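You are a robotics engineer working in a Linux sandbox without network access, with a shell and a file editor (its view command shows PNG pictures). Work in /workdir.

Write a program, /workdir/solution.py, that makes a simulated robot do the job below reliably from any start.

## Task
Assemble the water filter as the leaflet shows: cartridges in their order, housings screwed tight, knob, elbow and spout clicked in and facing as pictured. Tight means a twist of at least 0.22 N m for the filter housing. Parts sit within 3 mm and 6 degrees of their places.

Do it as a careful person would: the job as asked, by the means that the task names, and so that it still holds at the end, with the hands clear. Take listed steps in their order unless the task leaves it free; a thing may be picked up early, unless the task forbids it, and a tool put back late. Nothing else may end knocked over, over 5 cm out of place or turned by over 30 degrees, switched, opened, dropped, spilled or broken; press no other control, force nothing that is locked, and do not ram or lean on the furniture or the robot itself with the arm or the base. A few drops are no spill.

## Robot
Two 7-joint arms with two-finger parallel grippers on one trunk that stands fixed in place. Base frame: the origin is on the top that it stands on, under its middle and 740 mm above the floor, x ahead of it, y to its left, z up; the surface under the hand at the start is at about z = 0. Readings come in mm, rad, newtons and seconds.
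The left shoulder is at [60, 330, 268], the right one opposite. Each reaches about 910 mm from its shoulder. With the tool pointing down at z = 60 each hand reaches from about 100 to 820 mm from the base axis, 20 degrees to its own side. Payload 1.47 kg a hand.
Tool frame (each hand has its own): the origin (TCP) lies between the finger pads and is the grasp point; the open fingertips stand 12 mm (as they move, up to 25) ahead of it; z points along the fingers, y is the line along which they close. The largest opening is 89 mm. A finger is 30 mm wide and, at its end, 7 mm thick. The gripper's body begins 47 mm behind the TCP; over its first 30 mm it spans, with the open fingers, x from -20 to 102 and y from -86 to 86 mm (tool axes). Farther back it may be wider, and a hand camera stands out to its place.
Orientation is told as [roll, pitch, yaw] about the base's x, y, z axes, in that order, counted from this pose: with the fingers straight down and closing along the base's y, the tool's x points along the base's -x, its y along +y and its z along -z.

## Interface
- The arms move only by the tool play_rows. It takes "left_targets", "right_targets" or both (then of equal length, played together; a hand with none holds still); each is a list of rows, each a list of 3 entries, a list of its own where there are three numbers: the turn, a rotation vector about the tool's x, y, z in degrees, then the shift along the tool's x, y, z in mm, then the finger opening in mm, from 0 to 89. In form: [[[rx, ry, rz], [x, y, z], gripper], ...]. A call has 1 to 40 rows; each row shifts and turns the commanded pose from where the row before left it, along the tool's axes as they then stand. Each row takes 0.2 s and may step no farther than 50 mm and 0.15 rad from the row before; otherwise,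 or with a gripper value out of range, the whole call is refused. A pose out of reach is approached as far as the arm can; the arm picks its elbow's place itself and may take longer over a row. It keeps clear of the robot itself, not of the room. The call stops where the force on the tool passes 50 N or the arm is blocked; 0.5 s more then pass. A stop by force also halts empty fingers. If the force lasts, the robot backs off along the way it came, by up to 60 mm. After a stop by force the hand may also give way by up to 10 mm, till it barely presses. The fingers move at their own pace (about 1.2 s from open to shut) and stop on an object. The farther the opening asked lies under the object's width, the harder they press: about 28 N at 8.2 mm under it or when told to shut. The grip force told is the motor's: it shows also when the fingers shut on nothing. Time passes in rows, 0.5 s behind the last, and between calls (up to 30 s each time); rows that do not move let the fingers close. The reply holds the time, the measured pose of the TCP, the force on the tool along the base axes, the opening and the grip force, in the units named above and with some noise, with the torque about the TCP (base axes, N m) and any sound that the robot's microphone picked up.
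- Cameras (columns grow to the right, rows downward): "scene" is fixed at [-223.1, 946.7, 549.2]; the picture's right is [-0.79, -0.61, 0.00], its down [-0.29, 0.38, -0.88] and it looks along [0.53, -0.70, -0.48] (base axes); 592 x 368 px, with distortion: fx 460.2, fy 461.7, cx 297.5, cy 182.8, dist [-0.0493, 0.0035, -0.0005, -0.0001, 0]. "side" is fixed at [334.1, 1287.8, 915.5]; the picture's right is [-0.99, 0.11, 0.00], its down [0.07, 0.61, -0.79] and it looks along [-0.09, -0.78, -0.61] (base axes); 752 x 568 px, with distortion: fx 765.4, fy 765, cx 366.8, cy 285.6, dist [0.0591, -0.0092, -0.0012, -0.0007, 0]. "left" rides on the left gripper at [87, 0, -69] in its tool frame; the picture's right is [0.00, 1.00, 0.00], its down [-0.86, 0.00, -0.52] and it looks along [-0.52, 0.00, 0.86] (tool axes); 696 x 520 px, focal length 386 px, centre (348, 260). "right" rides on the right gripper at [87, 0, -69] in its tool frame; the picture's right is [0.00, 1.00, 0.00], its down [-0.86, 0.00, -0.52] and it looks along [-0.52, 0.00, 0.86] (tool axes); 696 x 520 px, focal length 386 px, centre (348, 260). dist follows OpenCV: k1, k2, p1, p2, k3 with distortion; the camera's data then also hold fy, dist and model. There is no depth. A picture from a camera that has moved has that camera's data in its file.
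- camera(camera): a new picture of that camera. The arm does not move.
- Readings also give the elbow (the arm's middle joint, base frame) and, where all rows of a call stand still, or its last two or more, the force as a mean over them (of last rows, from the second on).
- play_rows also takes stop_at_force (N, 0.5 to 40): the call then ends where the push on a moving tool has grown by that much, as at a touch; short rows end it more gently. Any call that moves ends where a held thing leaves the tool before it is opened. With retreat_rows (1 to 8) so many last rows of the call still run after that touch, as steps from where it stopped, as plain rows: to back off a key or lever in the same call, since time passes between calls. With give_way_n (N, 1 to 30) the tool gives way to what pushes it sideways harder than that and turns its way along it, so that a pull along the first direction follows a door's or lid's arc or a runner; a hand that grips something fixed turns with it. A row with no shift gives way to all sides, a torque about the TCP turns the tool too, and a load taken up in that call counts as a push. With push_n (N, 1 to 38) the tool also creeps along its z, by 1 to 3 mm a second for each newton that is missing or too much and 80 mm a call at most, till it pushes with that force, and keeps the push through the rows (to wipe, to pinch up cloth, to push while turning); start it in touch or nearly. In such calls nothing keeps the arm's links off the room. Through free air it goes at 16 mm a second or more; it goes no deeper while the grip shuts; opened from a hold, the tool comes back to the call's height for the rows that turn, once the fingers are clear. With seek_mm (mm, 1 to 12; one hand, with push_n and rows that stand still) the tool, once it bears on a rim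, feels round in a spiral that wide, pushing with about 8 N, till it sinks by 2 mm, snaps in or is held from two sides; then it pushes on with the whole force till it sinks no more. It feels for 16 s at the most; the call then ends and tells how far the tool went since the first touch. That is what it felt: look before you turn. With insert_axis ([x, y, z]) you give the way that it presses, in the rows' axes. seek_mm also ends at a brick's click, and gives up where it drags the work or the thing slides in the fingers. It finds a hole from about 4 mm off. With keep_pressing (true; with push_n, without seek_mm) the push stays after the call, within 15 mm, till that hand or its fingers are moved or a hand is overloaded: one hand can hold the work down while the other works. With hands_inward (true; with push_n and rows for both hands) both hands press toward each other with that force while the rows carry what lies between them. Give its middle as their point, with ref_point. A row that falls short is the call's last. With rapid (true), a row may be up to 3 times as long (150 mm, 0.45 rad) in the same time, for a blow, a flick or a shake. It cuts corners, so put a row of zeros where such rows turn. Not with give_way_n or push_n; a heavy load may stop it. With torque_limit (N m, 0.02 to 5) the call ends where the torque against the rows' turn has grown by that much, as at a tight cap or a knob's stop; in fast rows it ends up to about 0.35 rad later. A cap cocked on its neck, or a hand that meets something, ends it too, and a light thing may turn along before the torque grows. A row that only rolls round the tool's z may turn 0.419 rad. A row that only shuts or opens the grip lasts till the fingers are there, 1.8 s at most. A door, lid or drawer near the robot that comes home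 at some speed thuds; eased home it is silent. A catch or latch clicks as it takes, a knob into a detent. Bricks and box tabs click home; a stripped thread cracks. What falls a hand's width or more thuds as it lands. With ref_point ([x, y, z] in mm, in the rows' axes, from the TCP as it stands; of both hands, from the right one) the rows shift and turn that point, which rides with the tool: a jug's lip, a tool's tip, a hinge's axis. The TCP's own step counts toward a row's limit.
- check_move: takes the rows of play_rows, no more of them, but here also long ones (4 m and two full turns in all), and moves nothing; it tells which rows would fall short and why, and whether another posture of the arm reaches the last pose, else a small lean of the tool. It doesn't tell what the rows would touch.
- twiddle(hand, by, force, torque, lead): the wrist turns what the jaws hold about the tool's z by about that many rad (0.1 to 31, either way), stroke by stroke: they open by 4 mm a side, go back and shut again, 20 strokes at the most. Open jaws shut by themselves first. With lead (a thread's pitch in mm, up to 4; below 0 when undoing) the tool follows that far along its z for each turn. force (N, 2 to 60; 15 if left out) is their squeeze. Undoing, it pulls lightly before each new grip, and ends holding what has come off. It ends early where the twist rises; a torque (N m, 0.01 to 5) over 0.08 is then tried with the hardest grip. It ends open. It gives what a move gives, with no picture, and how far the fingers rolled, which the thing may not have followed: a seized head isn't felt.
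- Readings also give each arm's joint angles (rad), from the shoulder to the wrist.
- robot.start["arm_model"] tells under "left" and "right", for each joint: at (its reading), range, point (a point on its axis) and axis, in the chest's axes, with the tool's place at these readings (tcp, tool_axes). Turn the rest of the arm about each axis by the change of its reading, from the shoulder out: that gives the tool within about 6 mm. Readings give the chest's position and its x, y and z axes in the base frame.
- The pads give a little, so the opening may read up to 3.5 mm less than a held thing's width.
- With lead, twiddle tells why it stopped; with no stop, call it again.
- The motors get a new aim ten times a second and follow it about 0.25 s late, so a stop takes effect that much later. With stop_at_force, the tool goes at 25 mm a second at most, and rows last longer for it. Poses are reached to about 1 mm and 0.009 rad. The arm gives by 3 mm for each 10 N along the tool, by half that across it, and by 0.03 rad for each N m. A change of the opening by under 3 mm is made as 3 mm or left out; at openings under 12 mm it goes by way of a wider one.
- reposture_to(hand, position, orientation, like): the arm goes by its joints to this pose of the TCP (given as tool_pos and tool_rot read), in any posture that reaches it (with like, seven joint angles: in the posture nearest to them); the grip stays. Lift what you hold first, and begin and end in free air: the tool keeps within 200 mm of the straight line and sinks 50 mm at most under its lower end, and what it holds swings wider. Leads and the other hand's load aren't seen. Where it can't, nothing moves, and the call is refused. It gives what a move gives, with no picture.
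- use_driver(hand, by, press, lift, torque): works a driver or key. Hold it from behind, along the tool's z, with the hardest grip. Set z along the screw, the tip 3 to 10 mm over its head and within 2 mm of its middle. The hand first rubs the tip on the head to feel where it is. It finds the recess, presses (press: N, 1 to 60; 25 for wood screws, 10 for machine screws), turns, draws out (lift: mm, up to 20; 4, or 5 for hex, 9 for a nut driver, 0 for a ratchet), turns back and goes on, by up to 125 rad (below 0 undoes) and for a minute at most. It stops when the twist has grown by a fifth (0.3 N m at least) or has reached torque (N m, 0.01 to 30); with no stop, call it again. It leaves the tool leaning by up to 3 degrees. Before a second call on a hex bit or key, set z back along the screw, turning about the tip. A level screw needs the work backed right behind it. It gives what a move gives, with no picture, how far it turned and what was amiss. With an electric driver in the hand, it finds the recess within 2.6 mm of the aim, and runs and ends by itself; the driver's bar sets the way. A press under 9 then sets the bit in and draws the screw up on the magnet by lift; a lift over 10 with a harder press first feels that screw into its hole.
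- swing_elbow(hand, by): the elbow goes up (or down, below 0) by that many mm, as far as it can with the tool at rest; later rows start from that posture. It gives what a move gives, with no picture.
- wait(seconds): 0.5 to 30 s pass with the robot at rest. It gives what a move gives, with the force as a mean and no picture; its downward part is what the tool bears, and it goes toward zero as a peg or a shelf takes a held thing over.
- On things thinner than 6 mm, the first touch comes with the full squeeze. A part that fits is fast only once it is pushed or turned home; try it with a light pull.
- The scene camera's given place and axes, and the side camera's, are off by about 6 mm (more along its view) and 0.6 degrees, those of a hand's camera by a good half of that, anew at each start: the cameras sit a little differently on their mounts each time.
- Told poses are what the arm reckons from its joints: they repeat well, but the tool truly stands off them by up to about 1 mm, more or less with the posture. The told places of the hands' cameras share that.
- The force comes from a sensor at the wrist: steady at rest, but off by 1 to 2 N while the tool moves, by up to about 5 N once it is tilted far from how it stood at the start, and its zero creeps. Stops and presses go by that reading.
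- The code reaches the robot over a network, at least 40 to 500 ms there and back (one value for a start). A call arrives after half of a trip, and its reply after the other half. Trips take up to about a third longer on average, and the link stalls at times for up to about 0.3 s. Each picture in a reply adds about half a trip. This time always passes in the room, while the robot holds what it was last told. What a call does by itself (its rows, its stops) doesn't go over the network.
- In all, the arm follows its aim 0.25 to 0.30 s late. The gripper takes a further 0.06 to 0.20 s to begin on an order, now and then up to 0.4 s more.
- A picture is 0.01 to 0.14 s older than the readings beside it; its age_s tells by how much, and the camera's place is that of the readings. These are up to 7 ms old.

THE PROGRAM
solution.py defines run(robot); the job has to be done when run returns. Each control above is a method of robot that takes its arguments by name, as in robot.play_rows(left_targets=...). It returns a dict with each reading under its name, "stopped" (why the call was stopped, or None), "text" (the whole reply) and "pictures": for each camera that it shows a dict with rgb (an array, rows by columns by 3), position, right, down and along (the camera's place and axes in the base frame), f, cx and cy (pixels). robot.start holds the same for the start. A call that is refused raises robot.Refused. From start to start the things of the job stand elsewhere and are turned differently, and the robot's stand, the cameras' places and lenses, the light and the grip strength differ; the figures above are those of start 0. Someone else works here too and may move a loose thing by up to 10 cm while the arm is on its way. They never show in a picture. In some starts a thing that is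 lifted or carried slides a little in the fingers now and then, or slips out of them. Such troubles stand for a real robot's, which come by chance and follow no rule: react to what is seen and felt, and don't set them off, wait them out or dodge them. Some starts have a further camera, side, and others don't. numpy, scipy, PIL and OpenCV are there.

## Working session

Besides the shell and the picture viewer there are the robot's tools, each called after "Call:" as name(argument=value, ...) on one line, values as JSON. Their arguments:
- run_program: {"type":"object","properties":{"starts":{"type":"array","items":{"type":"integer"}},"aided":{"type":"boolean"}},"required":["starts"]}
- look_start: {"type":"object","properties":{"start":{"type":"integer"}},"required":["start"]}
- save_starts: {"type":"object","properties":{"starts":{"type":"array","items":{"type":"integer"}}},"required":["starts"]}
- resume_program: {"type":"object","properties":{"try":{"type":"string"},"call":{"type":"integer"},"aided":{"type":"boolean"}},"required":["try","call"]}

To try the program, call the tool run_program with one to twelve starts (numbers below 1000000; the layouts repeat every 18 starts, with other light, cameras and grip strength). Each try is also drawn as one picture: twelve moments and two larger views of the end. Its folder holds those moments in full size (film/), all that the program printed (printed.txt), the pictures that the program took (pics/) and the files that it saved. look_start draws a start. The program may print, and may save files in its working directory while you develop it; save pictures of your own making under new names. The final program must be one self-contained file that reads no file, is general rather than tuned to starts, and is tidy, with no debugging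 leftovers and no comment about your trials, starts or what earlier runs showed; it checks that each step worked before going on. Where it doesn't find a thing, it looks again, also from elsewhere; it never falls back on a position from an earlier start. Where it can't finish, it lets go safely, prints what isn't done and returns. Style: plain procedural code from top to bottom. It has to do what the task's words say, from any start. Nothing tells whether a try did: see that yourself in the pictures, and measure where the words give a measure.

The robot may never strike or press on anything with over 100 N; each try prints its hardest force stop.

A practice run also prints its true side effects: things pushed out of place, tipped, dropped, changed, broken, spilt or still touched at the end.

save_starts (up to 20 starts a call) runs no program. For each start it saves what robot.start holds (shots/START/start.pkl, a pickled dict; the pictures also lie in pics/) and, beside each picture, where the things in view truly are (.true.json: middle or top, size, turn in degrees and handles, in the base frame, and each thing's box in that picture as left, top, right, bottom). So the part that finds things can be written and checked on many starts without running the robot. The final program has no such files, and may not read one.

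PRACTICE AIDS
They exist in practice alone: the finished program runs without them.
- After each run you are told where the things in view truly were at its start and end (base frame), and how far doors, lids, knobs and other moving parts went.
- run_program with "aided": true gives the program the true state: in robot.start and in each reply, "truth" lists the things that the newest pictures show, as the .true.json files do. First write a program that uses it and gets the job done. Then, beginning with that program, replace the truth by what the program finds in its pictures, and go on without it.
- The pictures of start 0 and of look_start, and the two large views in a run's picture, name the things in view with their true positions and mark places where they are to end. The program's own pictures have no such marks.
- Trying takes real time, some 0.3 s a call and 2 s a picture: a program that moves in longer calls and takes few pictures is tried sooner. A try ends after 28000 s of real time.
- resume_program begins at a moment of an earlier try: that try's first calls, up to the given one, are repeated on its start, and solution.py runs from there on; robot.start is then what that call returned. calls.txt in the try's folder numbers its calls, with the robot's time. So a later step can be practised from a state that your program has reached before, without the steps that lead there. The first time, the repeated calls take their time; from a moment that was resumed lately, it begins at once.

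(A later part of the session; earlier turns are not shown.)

```bash
cd /workdir; cat src/d_look.py src/e_fit.py src/f_parts.py; cat dev/run1.py tools/dev.sh tools/build.sh
```

```text
# ---------------------------------------------------------------- looking

CAMERA = pose(Rotation.from_matrix([[0, -0.855, -0.5185], [1, 0, 0], [0, -0.5185, 0.855]]).as_matrix(), [87, 0, -69])


def snap(hand):
    """Takes a picture with a hand's camera and notes how the robot stood."""
    picture = bot["robot"].camera(camera=hand)["pictures"][hand]
    axes = Rotation.from_matrix(np.c_[picture["right"], picture["down"], picture["along"]]).as_matrix()
    return {"hand": hand, "rgb": np.asarray(picture["rgb"]), "told": pose(axes, picture["position"]), "f": picture["f"],
            "centre": np.array([picture["cx"], picture["cy"]]) - 0.5, "tool": tool_pose(hand),
            "joints": {h: joints(h) for h in HANDS}, "gap": opening(hand)}


def look_from(eyes, target, hands=HANDS, rolls=range(0, 360, 45)):
    """Looks at the target from the first of these places that an empty hand can reach. Gives the view or None."""
    for eye in eyes:
        along = unit(np.asarray(target, float) - eye)
        right = unit(np.cross(X, along))
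        goals = [pose(np.c_[right, np.cross(along, right), along] @ spin(Z, roll), eye) @ inverse(CAMERA) for roll in rolls]
        options = []
        for hand in [h for h in hands if bot["held"][h] is None]:
            found = reach(hand, [[goal] for goal in goals], hand_balls(89))
            if found:
                options.append((found[0] + (not is_parked(other_hand(hand))), hand, found[1], goals[found[2]]))
        for _, hand, q, goal in sorted(options, key=lambda option: option[0]):
            if bring(hand, q, goal):
                set_grip(hand, 89)
                play(hand, still())
                return snap(hand)
    return None


def set_heights(heights):
    """Turns a map of heights into the distance from each cell of the space over the table to what stands there."""
    levels = (np.arange(MAP_SHAPE[2]) + 0.5) * FIELD_CELL
    filled = levels < heights[..., None] + FIELD_CELL / 2 * (heights[..., None] > 0)
    world["heights"] = heights
    world["field"] = (ndimage.distance_transform_edt(~filled) * FIELD_CELL - FIELD_CELL / 2).astype(np.float32)


def map_cells():
    return np.stack(np.meshgrid(*(np.arange(n) + 0.5 for n in MAP_SHAPE[:2]), indexing="ij"), -1) * FIELD_CELL + MAP_CORNER


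def unknown_heights():
    x = map_cells()[..., 0]
    return np.select([x < -120, x < 450], [0, 210], 280)


def begin(robot):
    start = robot.start
    bot.update(robot=robot, reading=start, held={h: None for h in HANDS}, grip={h: 89 for h in HANDS},
               mount={h: np.eye(4) for h in HANDS}, cast={}, clicked=False,
               shoulder={h: np.add(start["arm_model"][h]["point"][1], start["chest position"]) for h in HANDS})
    world.update(parts=[], templates={}, chance=np.random.default_rng(0), unrest=0, middle=0,
                 fixed=stand_solids(), walls=np.array([[-400.0, -560], [680, 560]]))
    world["in doubt"] = False
    set_heights(unknown_heights())


# ---------------------------------------------------------------- fitting shapes to pictures

def camera_pose(view):
    return view["told"] @ bot["mount"][view["hand"]]


def pixels(view, points):
    """Where points, given in the camera's axes, lie in the picture."""
    return view["f"] * points[..., :2] / np.maximum(points[..., 2:], 1) + view["centre"]


def sample(image, places, order=1):
    return ndimage.map_coordinates(image, [places[..., 1], places[..., 0]], order=order, cval=0)


def clear_of_robot(view):
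    """1 for the pixels that no part of the robot covers."""
    if "unmasked" not in view:
        clear = np.ones(view["rgb"].shape[:2], np.uint8)
        to_camera = inverse(camera_pose(view))
        ring = np.array([[np.cos(a), np.sin(a)] for a in np.arange(12) * np.pi / 6])

        def outlines(centres, radii):
            centres = apply(to_camera, centres)
            across = unit(np.cross(centres, Y + 1e-3))
            both = np.stack([across, unit(np.cross(centres, across))], 1)
            return centres[:, None] + (radii[:, None, None] + 1) * (ring @ both)

        shapes = []
        for hand, q in view["joints"].items():
            centres, radii = arm_balls(hand, q, BODY_BALLS[:0] if hand == view["hand"] else hand_balls(89))
            shapes += list(outlines(centres[0], 1.1 * radii))
        for finger in np.split(hand_balls(view["gap"])[len(BODY_BALLS):], 2):
            rims = outlines(apply(view["tool"], finger[:, :3]), finger[:, 3] - 1.5)
            shapes += [rims[:-6].reshape(-1, 3), rims[-11:].reshape(-1, 3)]
        for shape in shapes:
            if shape[:, 2].min() > 10:
                cv2.fillConvexPoly(clear, cv2.convexHull(pixels(view, shape).round().astype(np.int32)), 0)
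        view["unmasked"] = clear
    return view["unmasked"]


def hidden(eye, points, solids, shrink=0.3):
    """Which of the points lie behind one of the solids."""
    behind = np.zeros(len(points), bool)
    for T, half, bore, _ in solids:
        start, way = (eye - T[:3, 3]) @ T[:3, :3], (points - eye) @ T[:3, :3] + 1e-9
        ends = np.sort([(half - shrink - start) / way, (shrink - half - start) / way], axis=0)
        enter, leave = np.maximum(ends[0].max(1), 0), np.minimum(ends[1].min(1), 1)
        if bore is not None and (enter < leave).any():
            square = (way[:, :2] ** 2).sum(1)
            middle = -way[:, :2] @ start[:2] / square
            miss = start[:2] @ start[:2] - middle ** 2 * square
            outer, inner = (np.sqrt(np.maximum(r * r - miss, 0) / square) for r in (half[0] - shrink, bore + shrink))
            enter, leave = np.maximum(enter, middle - outer), np.minimum(leave, middle + outer)
            leave[(middle - inner < enter) & (leave < middle + inner) & (bore > 0)] = 0
        behind |= (enter < leave) & (half.min() > shrink)
    return behind


def edges_of(solids, eye, spacing):
    """Points along the solids' edges and outlines as seen from the eye, and the edges' directions there."""
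    points, along = [np.zeros((0, 3))], [np.zeros((0, 3))]
    for T, half, bore, paint in solids:
        lines = []
        if paint is None:
            continue
        if bore is None:
            for axis, a, b in ((np.roll([1, 0, 0], k), np.roll([0, 1, 0], k), np.roll([0, 0, 1], k)) for k in range(3)):
                lines += [((i * a + j * b) * half, axis * half) for i in (-1, 1) for j in (-1, 1)]
        else:
            for radius in filter(None, (half[0], bore)) if paint != "chrome" else ():
                angles = np.linspace(0, 2 * np.pi, int(np.clip(6.3 * radius / spacing, 10, 64)), endpoint=False)
                circle = np.c_[np.cos(angles), np.sin(angles), 0 * angles]
                for z in (half[2], -half[2])[:1 + (half[2] > 0.5)]:
                    points.append(apply(T, radius * circle + z * Z))
                    along.append(np.cross(Z, circle) @ T[:3, :3].T)
            local = apply(inverse(T), eye)
            if np.hypot(*local[:2]) > 1.2 * half[0]:
                aside = np.degrees(np.arccos(half[0] / np.hypot(*local[:2])))
                lines += [(spin(Z, heading(local) + s * aside) @ X * half[0], half[2] * Z) for s in (-1, 1)]
        for middle, arm in lines:
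            count = int(min(40, 2 * np.linalg.norm(arm) / spacing))
            points.append(apply(T, middle + np.linspace(-1, 1, count + 2)[1:-1, None] * arm))
            along.append(np.tile(unit(T[:3, :3] @ arm), (count, 1)))
    return np.vstack(points), np.vstack(along)


def find_edges(view, solids, T, others, width):
    """Looks for the edges of the solids, posed T in the camera's axes, up to so many pixels across each.

    Gives the points on the solids, the pixels found for them, the directions across and the contrast.
    """
    eye = inverse(T)[:3, 3]
    points, along = edges_of(solids, eye, 3 * np.linalg.norm(eye) / view["f"])
    seen = apply(T, points)
    places = pixels(view, seen)
    across = unit((pixels(view, apply(T, points + 0.1 * along)) - places)[:, ::-1] * [1, -1])
    keep = (seen[:, 2] > 20) & np.all([sample(clear_of_robot(view), places + s * (width + 2) * across, 0) for s in (-1, 0, 1)], 0)
    keep[keep] = ~hidden(eye, points[keep], solids) & ~hidden(camera_pose(view)[:3, 3], apply(camera_pose(view), seen[keep]), others, -1)
    points, places, across = points[keep], places[keep], across[keep]
    if not keep.any():
        return points, places, across, np.zeros(0)
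    if "tone" not in view:
        view["tone"] = cv2.GaussianBlur(np.log(view["rgb"].astype(np.float32) + 25), (0, 0), 0.7)
    steps = np.arange(-width - 1, width + 1.1, 0.5)
    grid = places[:, None, None] + steps[:, None, None] * across[:, None, None] + [[-1], [0], [1]] * (across[:, None, None, ::-1] * [1, -1])
    grid = grid.reshape(len(points), -1, 2).astype(np.float32)
    profile = cv2.remap(view["tone"], grid, None, cv2.INTER_CUBIC).reshape(len(points), -1, 3, 3).mean(2)
    slope = profile[:, 2:] - profile[:, :-2]
    slope = np.sqrt(slope.mean(2) ** 2 + 4 * slope.var(2))
    before, here, after = slope[:, :-2], slope[:, 1:-1], slope[:, 2:]
    peaks = np.where((here >= before) & (here >= after), here, 0)
    rows, best = np.arange(len(points)), (np.sqrt(peaks) * np.exp(-0.7 * (steps[2:-2] / width) ** 2)).argmax(1)
    before, here, after = before[rows, best], here[rows, best], after[rows, best]
    offset = steps[2:-2][best] + np.clip(0.25 * (after - before) / np.maximum(2 * here - before - after, 1e-6), -0.5, 0.5)
    return points, places + offset[:, None] * across, across, peaks[rows, best]


def fit_edges(views, solids, poses_for, spread, widths, others=()):
    """Finds the values, each about its spread in size, for which poses_for(values) lays the solids on the pictures' edges.

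    The search narrows through the widths (mm). Also tells for each point on the solids' edges whether it is borne out.
    """
    values, spread = np.zeros(len(spread)), np.array(spread, float)

    def misses(trial):
        return np.concatenate([((pixels(view, apply(T, points)) - places) * across).sum(1)
                               for view, T, (points, places, across, _) in zip(views, poses_for(trial), found)])

    for width in widths:
        poses = poses_for(values)
        spans = [np.clip(np.round(2 * width * view["f"] / np.linalg.norm(apply(T, solids[0][0][:3, 3]))) / 2, 1.5, 18)
                 for view, T in zip(views, poses)]
        found = [find_edges(view, solids, T, others, span) for view, T, span in zip(views, poses, spans)]
        contrast = np.concatenate([edges[3] for edges in found])
        span = np.repeat(spans, [len(edges[3]) for edges in found])
        start, miss = values, misses(values)
        J = np.array([misses(values + step) - miss for step in np.diag(0.01 * spread)]).T * 100
        for scale in np.geomspace(span, 0.2 * span + 0.2, 8):
            left = miss + J @ ((values - start) / spread)
            weight = np.clip((contrast - 0.01) / 0.05, 0, 1) / (1 + (left / scale) ** 2) ** 2 / (2 + scale ** 2)
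            values = values - spread * np.linalg.solve(J.T * weight @ J + np.eye(len(values)), J.T @ (weight * left) + values / spread)
    return values, (abs(misses(values)) < 0.9) & (contrast > 0.025)


def small_move(values):
    """The pose for a shift (mm) and a rotation vector (degrees)."""
    return pose(Rotation.from_rotvec(np.radians(values[3:6])).as_matrix(), values[:3])


def fit_pose(views, solids, T, spread, widths=(5, 3, 1.5, 0.8, 0.5), others=(), about=None):
    """Refines a pose by a shift and a turn of this spread, in the axes of a frame (the room's, at the thing, if none)."""
    about = pose(None, apply(T, sum(bounds(solids)) / 2)) if about is None else about
    rest, cameras = inverse(about) @ T, [inverse(camera_pose(view)) @ about for view in views]
    values, borne = fit_edges(views, solids, lambda v: [C @ small_move(v) @ rest for C in cameras], spread, widths, others)
    return about @ small_move(values) @ rest, borne


# ---------------------------------------------------------------- the parts

NECKS = [(20, 100), (20, 18), (20, -64)]
DRIP_RING, INLET, OUTLET, SHAFT = (-28, -138), (-30, 152), (36, -138), (-40, -23)
PLATE = 32
SPOUT_BEND = [[0, 0, 36]] + [[32 - 32 * np.cos(a), 0, 118 + 32 * np.sin(a)] for a in np.linspace(0, np.pi, 9)] + [[64, 0, 110]]
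# Each part in its own axes: z is up when it is in its place, and x is the way that it faces.
SHAPES = {
    "ring": [post(0.5, 4.3, 26.1, "red", 21.8)],
    "white cartridge": [post(0.5, 85.4, 15.8, "white", 5.4)],
    "black cartridge": [post(0.5, 85.4, 15.8, "black", 5.4)],
    "orange cartridge": [post(0.5, 85.4, 15.8, "orange", 5.4)],
    "cap": [post(0, 10, 19.6, "blue"), post(-0.1, 0, 17, "blue")],
    "housing": [post(0, 12.5, 26.3, "clear"), post(1, 72, 24.85, "clear"), post(71.2, 96, 25.5, "white"), post(72, 100, 23.9, "white")],
    "knob": [post(0.4, 17.8, 12.9, "glossy"), post(19.2, 20.1, 11, "metal"), post(19.6, 20.3, 7.1, "blue")],
    "cup": [post(1.2, 19.4, 22.3, "metal", 20), post(0.3, 1.2, 22.3, "metal")],
    "elbow": [post(0.2, 24.4, 8.4, "green"), post(24.4, 26.4, 6.45, "green"), post(-13.2, 0.2, 3.8, "green"),
              rod([0, 0, 16], [21.8, 0, 16], 7.4, "green"), rod([21.8, 0, 16], [26, 0, 16], 5.45, "white")],
    "spout": [post(0, 12, 5, "metal"), post(12, 36, 10, "metal")] + [rod(a, b, 5, "chrome") for a, b in zip(SPOUT_BEND, SPOUT_BEND[1:])],
    "base": [block([-61, -172.5, 0], [61, 172.5, 29.5], "white"), block([-58, -169.5, 0], [58, 169.5, PLATE]),
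             post(PLATE, 37.2, 26, "white", 23.1, DRIP_RING),
             post(PLATE, 48, 9.4, "white", 5.5, INLET), post(46, 46.6, 4, "black", at=INLET),
             post(PLATE, 48, 10.4, "white", 6.7, OUTLET), post(31, 38, 10, "white", at=SHAFT), post(38, 48.4, 3.5, "white", at=SHAFT)]
    + [solid for at in NECKS for solid in (post(PLATE, 48, 20.8, "white", 17.8, at), post(PLATE, 56.2, 5, "white", at=at))],
}
KIT = {"ring": 3, "housing": 3, "orange cartridge": 1, "black cartridge": 1, "white cartridge": 1, "elbow": 1,
       "cap": 3, "knob": 1, "cup": 1, "spout": 1}
FACING = ("elbow", "spout", "base")
CLICKING = ("knob", "elbow", "spout")
UPRIGHT, INVERTED, ROLLED = np.eye(3), spin(X, 180), spin(Y, 90)


def rests(kind):
    """The ways in which a part can stand or lie, each of them turned by up to half a turn about the vertical."""
    if kind in FACING:
        return [spin(Z, yaw) @ spin(X, roll) for yaw in (0, 180) for roll in ((0,) if kind == "base" else (0, 90, -90))]
    if kind == "ring" or "cartridge" in kind:
        return [UPRIGHT] + [ROLLED] * (kind != "ring")
    return [UPRIGHT, INVERTED, ROLLED, ROLLED.T]


def bounds(solids):
    """The lowest and the highest corner of the box round these solids."""
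    extents = [abs(T[:3, :3]) @ half if bore is None else half[0] * np.hypot(T[:3, 0], T[:3, 1]) + half[2] * abs(T[:3, 2])
               for T, half, bore, _ in solids]
    centres = np.array([solid[0][:3, 3] for solid in solids])
    return (centres - extents).min(0), (centres + extents).max(0)


def middle(kind):
    return sum(bounds(SHAPES[kind])) / 2


def centre_of(part):
    return apply(part["pose"], middle(part["kind"]))


def solids_of(part):
    return [] if part["pose"] is None else placed(SHAPES[part["kind"]], part["pose"])


def fitted_parts():
    return [part for part in world["parts"] if part["seat"] is not None and part["kind"] != "base"]


def loose_parts():
    return [part for part in world["parts"] if part["seat"] is None and part["pose"] is not None]


def other_solids(part, within=250):
    """The solids of the other parts near this one."""
    return [solid for other in world["parts"] if other is not part for solid in solids_of(other)
            if part["pose"] is None or other["kind"] == "base" or np.linalg.norm((other["pose"] - part["pose"])[:2, 3]) < within]


def lattice(low, high, step):
    axes = [(a + b) / 2 + step * (np.arange(n) - (n - 1) / 2) for a, b, n in zip(low, high, np.ceil((high - low) / step).astype(int))]
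    return np.stack(np.meshgrid(*axes, indexing="ij"), -1)


def load_balls(kind, in_hand):
    """Balls in the tool frame that cover a part in the hand."""
    balls = []
    for T, half, _, _ in placed(SHAPES[kind], in_hand):
        count = int(np.ceil(half[2] / half[0] * 1.5))
        for along in (np.arange(count) + 0.5) / count * 2 - 1:
            balls.append([*apply(T, along * half[2] * Z), np.hypot(half[0], half[2] / count)])
    return np.array(balls)


def inner_points(solid):
    """Some points spread through a solid."""
    T, half, bore, _ = solid
    shares = np.random.default_rng(0).uniform(-0.8, 0.8, (int(np.clip(np.sort(half)[1:].prod() / 6, 6, 40)), 3))
    if bore is not None:
        radius = (half[0] + bore) / 2 + shares[:, 0] * (half[0] - bore) * 0.4
        shares[:, :2] = radius[:, None] / half[0] * np.c_[np.cos(4 * shares[:, 1]), np.sin(4 * shares[:, 1])]
    return apply(T, shares * half)


MOST_TROUBLES = 4

def fmt(a):
    if isinstance(a, np.ndarray): return "[" + " ".join("%.1f" % x for x in a.ravel()) + "]"
    if isinstance(a, (float, np.floating)): return "%.2f" % a
    return str(a)
def note(*a): print("#%d t%.0f" % (bot["robot"].n, bot["reading"]["time_s"]), *map(fmt, a))
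def dump(name):
    pickle.dump({"world": {k: v for k, v in world.items() if k not in ("templates",)},
                 "bot": {k: v for k, v in bot.items() if k not in ("robot", "reading")}}, open(name, "wb"))
_carry_out = carry_out
def carry_out(part, seat, plan):
    w, l = plan["take"][2][1], plan["leave"][2][1]
    LOG["tag"] = part["kind"]
    bot["aim"] = {h: tool_pose(h) for h in HANDS}; dump("state_%d.pkl" % bot["robot"].n) if DUMP else 0
    note("== MOVE", part["kind"], plan["hand"], plan["end"], plan["cost"], "lean %.0f>%.0f" % tuple(np.degrees(np.arccos(np.clip(-x[2, 2], -1, 1))) for x in (w, l)),
         centre_of(part), "->", plan["leave"][3][:3, 3])
    return _carry_out(part, seat, plan)
_survey = survey
def survey():
    LOG["tag"] = "survey"
    _survey()
    for p in world["parts"]: note("found", p["kind"], None if p["pose"] is None else centre_of(p))
DUMP = True
_begin = begin
def begin(robot):
    if robot.start["time_s"] < 1: return _begin(robot)
    import glob, os, re
    found = []
    for f in sorted(glob.glob("/workdir/runs/*/printed.txt")):
        for n, t in re.findall(r"^#(\d+) t(\d+) == MOVE", open(f).read(), re.M):
            g = os.path.dirname(f) + "/state_%s.pkl" % n
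            if abs(int(t) - robot.start["time_s"]) < 40 and os.path.exists(g):
                S = pickle.load(open(g, "rb"))
                found.append((round(sum(np.linalg.norm(S["bot"]["aim"][h][:3, 3] - robot.start[h + "_tool_pos"]) for h in HANDS) / 5), abs(int(t) - robot.start["time_s"]), -len(found), g, int(n), S))
    d, _, _, g, robot.n, S = min(found)
    print("resuming", g, d)
    world.update(S["world"], templates={}); bot.update(S["bot"], robot=robot, reading=robot.start)
    for p in world["parts"]:
        for step in STEPS:
            for k, seat in step:
                if p["seat"] is not None and k == p["kind"] and np.allclose(p["seat"][:2, 3], seat[:2, 3]): p["seat"] = seat
    world.setdefault("rack", []); world.setdefault("in doubt", False)
    move_base(world["base"]["pose"])
    play("left", still())
    globals()["survey"] = lambda: None
_run = run
def run(robot):
    try:
        _run(Spy(robot))
    except Exception:
        import traceback; traceback.print_exc(file=sys.stdout)
    note("END")
    print(" " * 3000)
_advance = advance
def advance(kind, seat):
    k = next(k for k, step in enumerate(STEPS) if open_seats(step))
    if INSPECT and k != LOG.setdefault("step", k):
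        LOG["step"] = k; LOG["tag"] = "inspect"; note("== INSPECT"); views = inspect()
        for step in STEPS[k:k + 1]:
            for kk, st in step:
                note("EMPTY"); is_seated({"kind": kk, "pose": None}, shifted(st, (kk in ("housing", *CLICKING)) * FITS[kk][1] * Z), views)
    return _advance(kind, seat)
INSPECT = False
#!/bin/sh
# dev.sh [devfile [run call]]
cd /workdir; cat dev/rec.py dev/${1:-run1}.py > /tmp/d.py
tools/build.sh /tmp/d.py; python tools/lint.py
#!/bin/sh
# build.sh [dev file]: joins the pieces into solution.py
cd /workdir
cat src/[a-z]_*.py $1 > solution.py
```

```bash
cd /workdir; cat dev/x5.py; ls runs | tail -30; for r in runs/034* runs/035*; do echo $r; grep -v "^ *$" $r/printed.txt | grep -E "press|seek|push|felt|snap|pull|top" | cut -c1-170 | head -24; done | head -150
```

```text
exec(open('/workdir/dev/run1.py').read())
del STEPS[:4]
_feel_in = feel_in
def said(): return " | ".join(l[:60] for l in bot["reading"]["text"].split("\n") if l.startswith(("heard", "stopped"))).split("hand):")[-1]
def sink(hand, force, rows=4, **options):
    play(hand, still(rows), push_n=force, insert_axis=(-tool_pose(hand)[2, :3]).tolist(), **options)
rng = np.random.default_rng(1)
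def feel_in(hand, tool, height, slack):
    part = bot["held"][hand]
    if part["kind"] not in CLICKING: return _feel_in(hand, tool, height, slack)
    b0 = world["base"]["pose"].copy()
    def at(): return (tool_pose(hand) - tool)[:3, 3]
    def F(): return np.array(bot["reading"][hand + "_ft_force"])
    for k, r in enumerate((1.5, 1, 1.5, 0)):
        off = spin(Z, rng.uniform(0, 360)) @ X * r
        hover(hand, shifted(tool, off + height * Z))
        move(hand, shifted(tool, off - 10 * Z), 1.2, touch=3)
        log = ["try", part["kind"], r, at()]
        if at()[2] > slack:
            t0 = bot["reading"]["time_s"]
            sink(hand, 7, 6, **({"give_way_n": 2} if k % 2 else {})); log += ["push" + "G" * (k % 2), at(), F(), said()]
        if at()[2] > slack:
            t0 = bot["reading"]["time_s"]
            sink(hand, 7, seek_mm=3); log += ["seek", at(), F(), "%.0fs" % (bot["reading"]["time_s"] - t0), said()]
        note(*log)
        if k == 3 or heard("snap"): break
        if move(hand, pose(tool_pose(hand)[:3, :3], [*tool_pose(hand)[:2, 3], tool[2, 3] + height]), 1.5, touch=8): note("stuck"); break
        T = tool @ part["in_hand"]
        view = snap(hand); measure_load(hand, view); refit_base([view])
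        if np.linalg.norm(world["base"]["pose"] - b0) > 1.2: note("   base", (world["base"]["pose"] - b0)[:3, 3])
        tool = tool_for(hand, world["base"]["pose"] @ inverse(b0) @ T); b0 = world["base"]["pose"].copy()
    return at()[2] < slack or _feel_in(hand, tool, height, slack)
def click_in(hand, tool):
    part = bot["held"][hand]
    for force in (13, 16, 19, 23):
        sink(hand, force, 4, give_way_n=3)
        note("  press", force, (tool_pose(hand) - tool)[:3, 3], np.array(bot["reading"][hand + "_ft_force"]), tilt_between(tool_pose(hand), tool), said())
        if heard("snap", "click"): break
    if part["kind"] in FACING:
        move(hand, tool, 1)
        axis = (tool @ part["in_hand"])[:3, 3]; R = tool[:3, :3]
        for s in (1, -1):
            play(hand, [(R.T @ (s * 1.5 * Z), np.zeros(3))] * 12, ref_point=apply(inverse(tool_pose(hand)), axis).tolist(), torque_limit=0.25)
            tq = np.array(bot["reading"][hand + "_wrist_torque"]); w = said(); snap(hand)
            note("turned", heading((tool_pose(hand)[:3, :3] @ R.T)[:, 0]), "%.3f" % tq[2], w, [(t["name"][-5:], t["yaw"]) for t in bot["robot"].truth if t["name"][-4:] in ("base", part["kind"][-4:])])
025_start3
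025_start4
025_start5
025_start6
025_start7
025_start8
026_start10
027_start0
028_start0
029_start0
030_start0
031_start0
032_start0
033_start72
033_start73
033_start75
033_start76
033_start77
033_start78
033_start81
033_start82
033_start85
033_start86
033_start88
033_start89
034_start76
035_start75
035_start76
035_start78
035_start82
runs/034_start76
#551 t1253 seek 0 [-0.2 0.4 7.6] -> [-0.6 -0.6 -0.6] [0.4 0.0 1.7] 3s  | stopped in row 4 (right hand): it sank and bears again, or is held from two sides; the com
#557 t1264 seek 0.80 [0.7 0.5 7.9] -> [0.0 -0.1 0.0] [-0.5 -0.3 2.5] 3s  | stopped in row 4 (right hand): it sank and bears again, or is held from two sides; the com
#564 t1275 seek 0.80 [0.6 0.7 8.3] -> [-0.2 -0.5 -0.3] [0.3 -0.5 1.9] 3s  | stopped in row 4 (right hand): it sank and bears again, or is held from two sides; the com
#570 t1286 seek 1.50 [1.2 -0.6 8.3] -> [0.3 -0.2 -0.1] [0.0 -0.8 2.0] 4s  | stopped in row 4 (right hand): it sank and bears again, or is held from two sides; the com
#575 t1296 seek 1.50 [-0.3 1.4 9.2] -> [-0.4 0.2 -0.3] [0.3 -0.3 1.5] 4s  | stopped in row 4 (right hand): it sank and bears again, or is held from two sides; the com
#579 t1306 seek 1.50 [-1.1 0.9 7.7] -> [-0.5 0.5 -0.4] [-0.3 -0.8 1.5] 5s | stopped in row 4 (right hand): it sank and bears again, or is held from two sides; the com
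#584 t1316 seek 2.50 [1.4 -1.2 8.6] -> [0.3 -0.3 -0.7] [-0.3 -0.5 2.3] 4s | stopped in row 4 (right hand): it sank and bears again, or is held from two sides; the com
#590 t1329 seek 2.50 [-2.4 1.8 9.1] -> [-0.4 0.3 -0.8] [0.1 -0.5 1.6] 5s | stopped in row 4 (right hand): it sank and bears again, or is held from two sides; the com
#597 t1344 seek 0 [0.2 0.3 -0.1] -> [0.5 0.0 -0.2] [-0.9 0.4 1.0] 6s  stopped in row 4 (right hand): it sank and bears again, or is held from two sides; the com
#598 t1346   press 17 [-0.2 0.5 -1.4] [-3.2, -6.4, 15.0] True
#624 t1389   felt 0 [0.0 0.0 0.0] 1.34 [-0.2 -0.3 1.3]
#653 t1459 seek 0 [0.2 -0.3 -0.2] -> [-1.7 1.2 -0.5] [15.6 -9.8 8.7] 17s 
#680 t1513 seek 0 [-0.0 -0.6 9.2] -> [-0.6 -2.2 -2.0] [0.9 1.9 1.6] 7s | stopped in row 4 (left hand): it sank and bears again, or is held from two sides; the comm
#686 t1524 seek 0.80 [1.1 -0.4 9.6] -> [-0.3 -1.1 -2.1] [0.7 1.0 0.5] 3s | stopped in row 4 (left hand): it sank and bears again, or is held from two sides; the comm
#693 t1539 seek 0.80 [0.7 0.9 9.9] -> [-0.1 -1.8 -2.7] [0.5 1.2 0.2] 5s ] | stopped in row 4 (left hand): it sank and bears again, or is held from two sides; the comm
#699 t1552 seek 1.50 [1.7 -0.9 9.6] -> [-0.2 -1.6 -2.8] [0.5 1.3 0.7] 4s  | stopped in row 4 (left hand): it sank and bears again, or is held from two sides; the comm
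#706 t1564 seek 1.50 [-0.0 0.3 9.3] -> [0.3 -1.2 -2.8] [0.1 1.2 1.2] 4s ] | stopped in row 4 (left hand): it sank and bears again, or is held from two sides; the comm
#712 t1577 seek 1.50 [-0.5 -0.0 8.6] -> [-0.4 -1.5 -2.8] [1.3 1.0 0.4] 3s ] | stopped in row 4 (left hand): it sank and bears again, or is held from two sides; the comm
#719 t1594 seek 2.50 [1.1 -2.1 8.1] -> [-0.3 -2.4 -2.1] [1.3 2.2 1.1] 7s | stopped in row 4 (left hand): it sank and bears again, or is held from two sides; the comm
#725 t1607 seek 2.50 [-1.7 0.7 10.4] -> [-0.2 -1.7 -2.4] [0.6 1.6 0.9] 5s  | stopped in row 4 (left hand): it sank and bears again, or is held from two sides; the comm
#731 t1623 seek 0 [0.4 -1.3 8.3] -> [-0.2 -2.0 -2.2] [1.4 1.7 1.8] 8s | stopped in row 4 (left hand): it sank and bears again, or is held from two sides; the comm
#732 t1625   press 17 [0.4 0.0 -1.3] [-3.6, 6.9, 15.5] True
#760 t1693 seek 0 [-0.2 -0.0 10.6] -> [0.4 0.4 -0.5] [-0.1 0.4 8.9] 18s 
#766 t1714 seek 0.80 [-0.1 -0.1 9.2] -> [-2.4 0.2 -2.2] [5.5 -1.0 -4.7] 12s  | heard: snap | stopped in row 4 (right hand): it sank and bears again, or is held from two s
runs/035_start75
#93 t152 try knob 1.50 [-0.4 0.0 4.2] push [0.1 0.6 -0.4] [0.5 0.4 4.1] 
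#100 t163 try knob 1 [0.8 -0.7 7.7] pushG [0.3 -0.3 1.3] [-0.3 3.0 0.3] 
#106 t174 try knob 1.50 [1.1 1.0 8.3] push [1.2 1.3 8.2] [-1.8 -3.0 7.6]  seek [0.4 -0.5 -0.4] [0.0 0.4 0.6] 3s  it sank and bears again, or i
#113 t185   press 13 [0.0 0.6 -1.2] [-1.5 -0.3 10.8] 0.18 heard: snap
#139 t229   felt 0 [0.0 0.0 0.0] 0.59 [0.5 0.2 0.6]
#191 t353 try elbow 1.50 [0.1 0.5 10.7] push [-0.2 0.5 4.7] [-1.4 1.3 0.8]  seek [-0.1 -0.5 0.9] [-1.2 4.7 1.3] 10s  it sank and bears again, or is
#198 t364 try elbow 1 [-0.7 -0.2 10.4] pushG [-0.4 0.3 1.0] [-1.5 4.8 -0.2] 
#204 t375 try elbow 1.50 [0.7 -1.2 12.2] push [0.3 -0.4 10.6] [-3.8 8.7 6.1]  seek [-0.4 0.2 0.8] [-2.6 5.0 1.5] 3s  it sank and bears again, or is
#233 t441 try elbow 1.50 [-1.3 -0.6 10.6] push [-0.4 -0.6 5.8] [3.6 2.5 -0.2]  seek [1.3 -0.6 -1.8] [-5.8 10.0 10.5] 18s 
#235 t444   press 13 [0.2 0.6 -1.7] [-1.1 1.3 8.9] 0.26 heard: snap
#269 t516 try spout 1.50 [1.8 0.7 6.8] push [2.4 1.3 6.7] [-1.5 -0.3 6.2]  seek [3.3 -0.8 5.7] [1.3 0.9 5.6] 17s 
#274 t525 try spout 1 [0.8 -1.3 2.7] pushG [1.2 -0.5 -7.0] [-1.8 -0.1 8.2] 
#287 t555   press 13 [0.4 0.2 -13.1] [-6.3 -2.2 12.6] 0.41 heard: snap
runs/035_start76
#97 t160 try knob 1.50 [-0.5 0.1 6.9] push [-0.5 0.3 -0.6] [3.9 0.6 1.5] 
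#99 t163   press 13 [0.0 0.9 -3.3] [-0.4 -3.3 13.3] 0.23 
#100 t164   press 16 [0.2 0.9 -3.4] [-0.8 -2.4 15.1] 0.29 
#101 t166   press 19 [0.3 0.2 -4.5] [-1.4 -3.4 17.2] 0.29 heard: snap
#128 t209   felt 0 [0.0 0.0 0.0] 1.09 [0.3 -0.2 1.1]
#156 t257 try elbow 1.50 [1.1 -0.0 6.9] push [1.1 -0.1 0.2] [-2.0 -1.7 8.3] 
#163 t268 try elbow 1 [0.6 1.0 11.3] pushG [-0.0 0.4 2.0] [-0.3 -0.3 -0.4] 
#171 t297 try elbow 1.50 [1.4 -0.3 11.6] push [0.5 0.3 5.9] [-2.7 1.5 1.7]  seek [-1.4 -5.5 -1.7] [-3.3 0.2 8.1] 18s 
the right hand was stopped: stopped in row 9 (right hand): the held thing left the tool; the commanded pose is now the measured one
#214 t370 try elbow 1.50 [-0.2 1.1 10.2] push [0.0 0.5 -0.8] [0.3 -2.0 3.4] 
#221 t381 try elbow 1 [-0.1 0.0 6.7] pushG [0.4 -0.6 -1.0] [-0.8 0.0 7.0] 
#234 t405   press 13 [0.4 0.6 -1.8] [-0.2 1.7 8.3] 0.41 heard: snap
#271 t484 try spout 1.50 [-2.1 -0.2 12.8] push [-1.7 0.5 8.0] [1.5 3.1 0.5]  seek [0.0 0.9 -0.1] [-1.8 3.1 7.8] 18s 
#279 t512 try spout 1 [0.7 0.1 11.5] pushG [0.7 0.2 4.4] [-1.1 0.1 -0.1]  seek [2.3 -2.3 -1.3] [-2.4 3.4 6.7] 18s 
#292 t550 try spout 0 [0.5 0.2 13.5] pushG [0.2 -0.2 3.1] [-0.2 -0.7 -0.3]  seek [1.9 1.0 1.5] [-5.5 -2.2 8.5] 17s 
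runs/035_start78
#92 t174 try knob 1.50 [-0.5 0.3 6.8] push [-0.3 0.2 -0.4] [3.5 0.5 0.9] 
#96 t183   felt 0 [0.0 0.0 0.0] -0.71 [0.5 -0.2 -0.7]
#97 t184   press 13 [0.0 0.7 -1.0] [-0.4 -0.8 10.0] 0.44 
#98 t186   press 16 [0.0 0.8 -1.3] [-2.4 -3.2 16.2] 0.41 
#99 t188   press 19 [-0.5 0.8 -2.9] [-2.8 -1.8 17.8] 0.54 heard: snap
#126 t239   felt 0 [0.0 0.0 0.0] 0.79 [0.0 0.5 0.8]
#154 t296 try elbow 1.50 [0.7 0.3 4.9] push [1.0 0.6 -2.6] [-1.3 -0.3 7.3] 
#161 t309 try elbow 1 [1.0 0.7 7.0] pushG [1.2 0.9 -2.7] [0.3 -2.1 7.0] 
#199 t388 try elbow 1.50 [-0.8 0.2 10.1] push [-1.1 0.4 1.7] [2.5 -0.5 1.0] 
#207 t406 try elbow 1 [0.5 -1.1 12.0] pushG [0.6 -1.0 11.9] [-1.4 0.8 9.2]  seek [-1.8 -0.5 -0.6] [-0.2 0.7 1.7] 6s  it sank and bears again, or is
#218 t429 try elbow 0 [0.1 0.5 9.4] pushG [-0.0 0.2 -1.1] [-3.7 2.5 10.0] 
#219 t431   press 13 [0.0 0.1 -0.1] [-2.6 1.7 11.9] 0.16 
#220 t432   press 16 [-0.3 0.4 -1.2] [-3.1 0.1 13.9] 0.36 heard: snap
#255 t510 try spout 1.50 [2.2 0.1 12.9] push [2.9 0.2 12.7] [-1.4 -1.2 7.5]  seek [6.0 -0.2 11.6] [-1.5 0.2 5.1] 17s 
#274 t549   press 13 [1.9 1.2 -9.9] [-1.5 -0.9 14.1] 0.29 
#275 t550   press 16 [-0.6 -0.1 -11.6] [-3.5 -1.4 12.2] 0.37 heard: snap
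runs/035_start82
#101 t173 try knob 1.50 [-0.8 -0.2 7.0] push [-0.4 0.6 -0.5] [-0.2 -1.5 7.4] 
#108 t184 try knob 1 [0.5 -0.3 6.8] pushG [0.8 0.2 -0.9] [-2.1 -0.7 7.6] 
#116 t198 try knob 1.50 [0.9 0.8 7.6] push [0.9 1.0 7.5] [-1.6 -3.7 6.5]  seek [0.1 -0.3 -0.3] [-0.6 -0.2 1.9] 3s  it sank and bears again, or i
#123 t209   press 13 [0.2 0.4 -0.3] [-1.1 -3.1 12.2] 0.35 
#124 t211   press 16 [0.2 0.3 -0.3] [-0.3 -2.0 14.3] 0.47 
#125 t212   press 19 [0.2 -0.2 -1.1] [-0.7 -2.3 17.6] 0.51 heard: snap
#151 t257   felt 0 [0.0 0.0 0.0] 0.55 [0.4 0.3 0.6]
```

```bash
cd /workdir; cat tools/ed.py; cat dev/rec.py; cat tools/lint.py | head -30; cat tools/tr.sh tools/lg.sh; cat tools/t31.py
```

```text
def sub(f,a,b,n=1):
    f='/workdir/src/'+f+'.py'; s=open(f).read(); assert s.count(a)==n,(f,a,s.count(a)); open(f,'w').write(s.replace(a,b))
def between(f,a,b,new):
    f='/workdir/src/'+f+'.py'; s=open(f).read(); i=s.index(a); j=s.index(b,i) if b else len(s); open(f,'w').write(s[:i]+new+s[j:])


# ================================================================ dev only
import pickle, time, sys
np.set_printoptions(precision=1, suppress=True, linewidth=200)
LOG = {"views": [], "truth": []}
_snap = snap
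class Spy:
    def __init__(s, r): s.r = r; s.n = 0; s.start = r.start; s.Refused = r.Refused; s.truth = r.start.get("truth", [])
    def __getattr__(s, k):
        f = getattr(s.r, k)
        def g(**kw):
            try: out = f(**kw)
            except s.r.Refused as e:
                if k != 'reposture_to': print('  REFUSED', k, str(e)[:200])
                raise
            s.n += 1
            if k == 'camera': s.truth = out.get("truth", [])
            return out
        return g
def snap(hand):
    v = _snap(hand)
    v["call"] = bot["robot"].n
    LOG["views"].append({**{k: x for k, x in v.items() if k != "rgb"}, "truth": bot["robot"].truth, "tag": LOG.get("tag")})
    pickle.dump(LOG, open("log.pkl", "wb"))
    return v
import ast,builtins,symtable,sys
src=open('/workdir/solution.py').read(); top=symtable.symtable(src,'s','exec')
defined={s.get_name() for s in top.get_symbols() if s.is_assigned() or s.is_imported() or s.is_namespace()}|set(dir(builtins))
used=set()
def walk(t):
    for s in t.get_symbols():
        if s.is_global() and s.is_referenced():
            used.add(s.get_name())
            if s.get_name() not in defined: print('undefined',s.get_name(),'in',t.get_name())
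    for c in t.get_children(): walk(c)
walk(top)
print('unused:',sorted(n for n in defined-set(dir(builtins))-used if n!='run'))
#!/bin/sh
# tr.sh run-prefix: trouble lines of each run, with the last call number
for d in /workdir/runs/$1*; do echo "== $(basename $d)"; grep -v '^ *$' $d/printed.txt | awk '{ if ($1 ~ /^#[0-9]+$/) n=$1; else printf "%s %s | ", n, substr($0,1,'${W:-70}') } END {print ""}'; done
#!/bin/sh
# lg.sh run from to [grep -v pattern]
grep -v '^ *$' /workdir/runs/$1/printed.txt | awk -v a=$2 -v b=$3 '{ if ($1 ~ /^#[0-9]+$/) n=substr($1,2)+0; if (n>=a && n<=b) print }' | grep -Ev "${4:-found|  over}" | sed 's/^\(#[0-9]*\) t[0-9]*/\1/' | cut -c1-${W:-190}
# offline planning of whole layouts
exec(open('/workdir/tools/st.py').read())
import re
def note(*a): pass
OUT=[]
def carry_out(part,seat,plan):
    part['moves']+=1; w,l=plan["take"][2][1],plan["leave"][2][1]
    s='%s%s %s %.0f>%.0f c%.0f'%(part['kind'].replace(' cartridge','')[:5],{'seat':'','table':'*T','socket':'*S'}[plan['end']],plan['hand'][0],*(np.degrees(np.arccos(np.clip(-x[2,2],-1,1))) for x in (w,l)),plan['cost'])
    if plan['cost']>7 or plan['end']=='table' and part['kind']!='housing' or '-v' in sys.argv: OUT.append(s)
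    part['pose']=plan['leave'][3]
    if plan['end']=='seat': part['seat']=seat; part['pose']=world['base']['pose']@seat
class Drawn(Exception): pass
def finger_work(ways,gap,part):
    if any(reach(h,ways,hand_balls(gap),part) for h in HANDS): raise Drawn
_draw=draw_ring
def draw_ring(part,by):
    try: return _draw(part,by)
    except Drawn: OUT.append('DRAW %s'%by.round()); part['pose']=shifted(part['pose'],by); return True
def catch_up(): pass
def recover(h): pass
def look_round(p): OUT.append('LOOKROUND')
def find_missing(k): raise Trouble('missing '+k)
MOST_TROUBLES=1
for s in map(int,[a for a in sys.argv[1:] if a!='-v']):
    ds=[d for d in sorted(glob.glob('/workdir/runs/0[2-9]*_start%d'%s)) if glob.glob(d+'/state_*') and 'calibrated' in open(d+'/printed.txt').read()]
    if ds:
        loadstate(min(glob.glob(ds[-1]+'/state_*'),key=lambda f:int(re.findall(r'state_(\d+)',f)[0])))
        world['rack']=[centre_of(p) for p in world['parts'] if p['kind']=='ring' and p['pose'] is not None]
    else:
        fresh(); T={}
        for f in glob.glob(f'/workdir/shots/{s}/pics/*.true.json'):
            J=json.load(open(f)); J=J if isinstance(J,list) else J.get('things',J.get('truth'))
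            for t in J: T[t['name'],tuple(np.round(np.array(t['centre'])/5))]=t
        for t in T.values(): world['parts'].append(dict(kind=KIND[t['name']],pose=tposes(t)[0],seat=None,last=None,moves=0))
        world['base']=[p for p in world['parts'] if p['kind']=='base'][0]; world['base']['seat']=np.eye(4); set_heights(np.zeros(MAP_SHAPE[:2])); world['walls']=np.array([[-400,-800],[800,800.]])
        world['parts'].append(dict(kind='knob',pose=pose(None,[600,0,0]),seat=None,last=None,moves=0))
        world['rack']=[centre_of(p) for p in world['parts'] if p['kind']=='ring']
    world['in doubt']=False
    OUT.clear(); t=time.time(); assemble()
    print(s,'state' if ds else 'truth','%.0fs'%(time.time()-t),'LEFT',[k for k,_ in open_seats(chain(*STEPS))][:3],' | '.join(OUT),flush=True)
    if open_seats(chain(*STEPS)): pickle.dump({'world':{k:v for k,v in world.items() if k!='templates'},'bot':bot},open('/tmp/stuck%d.pkl'%s,'wb'))
```

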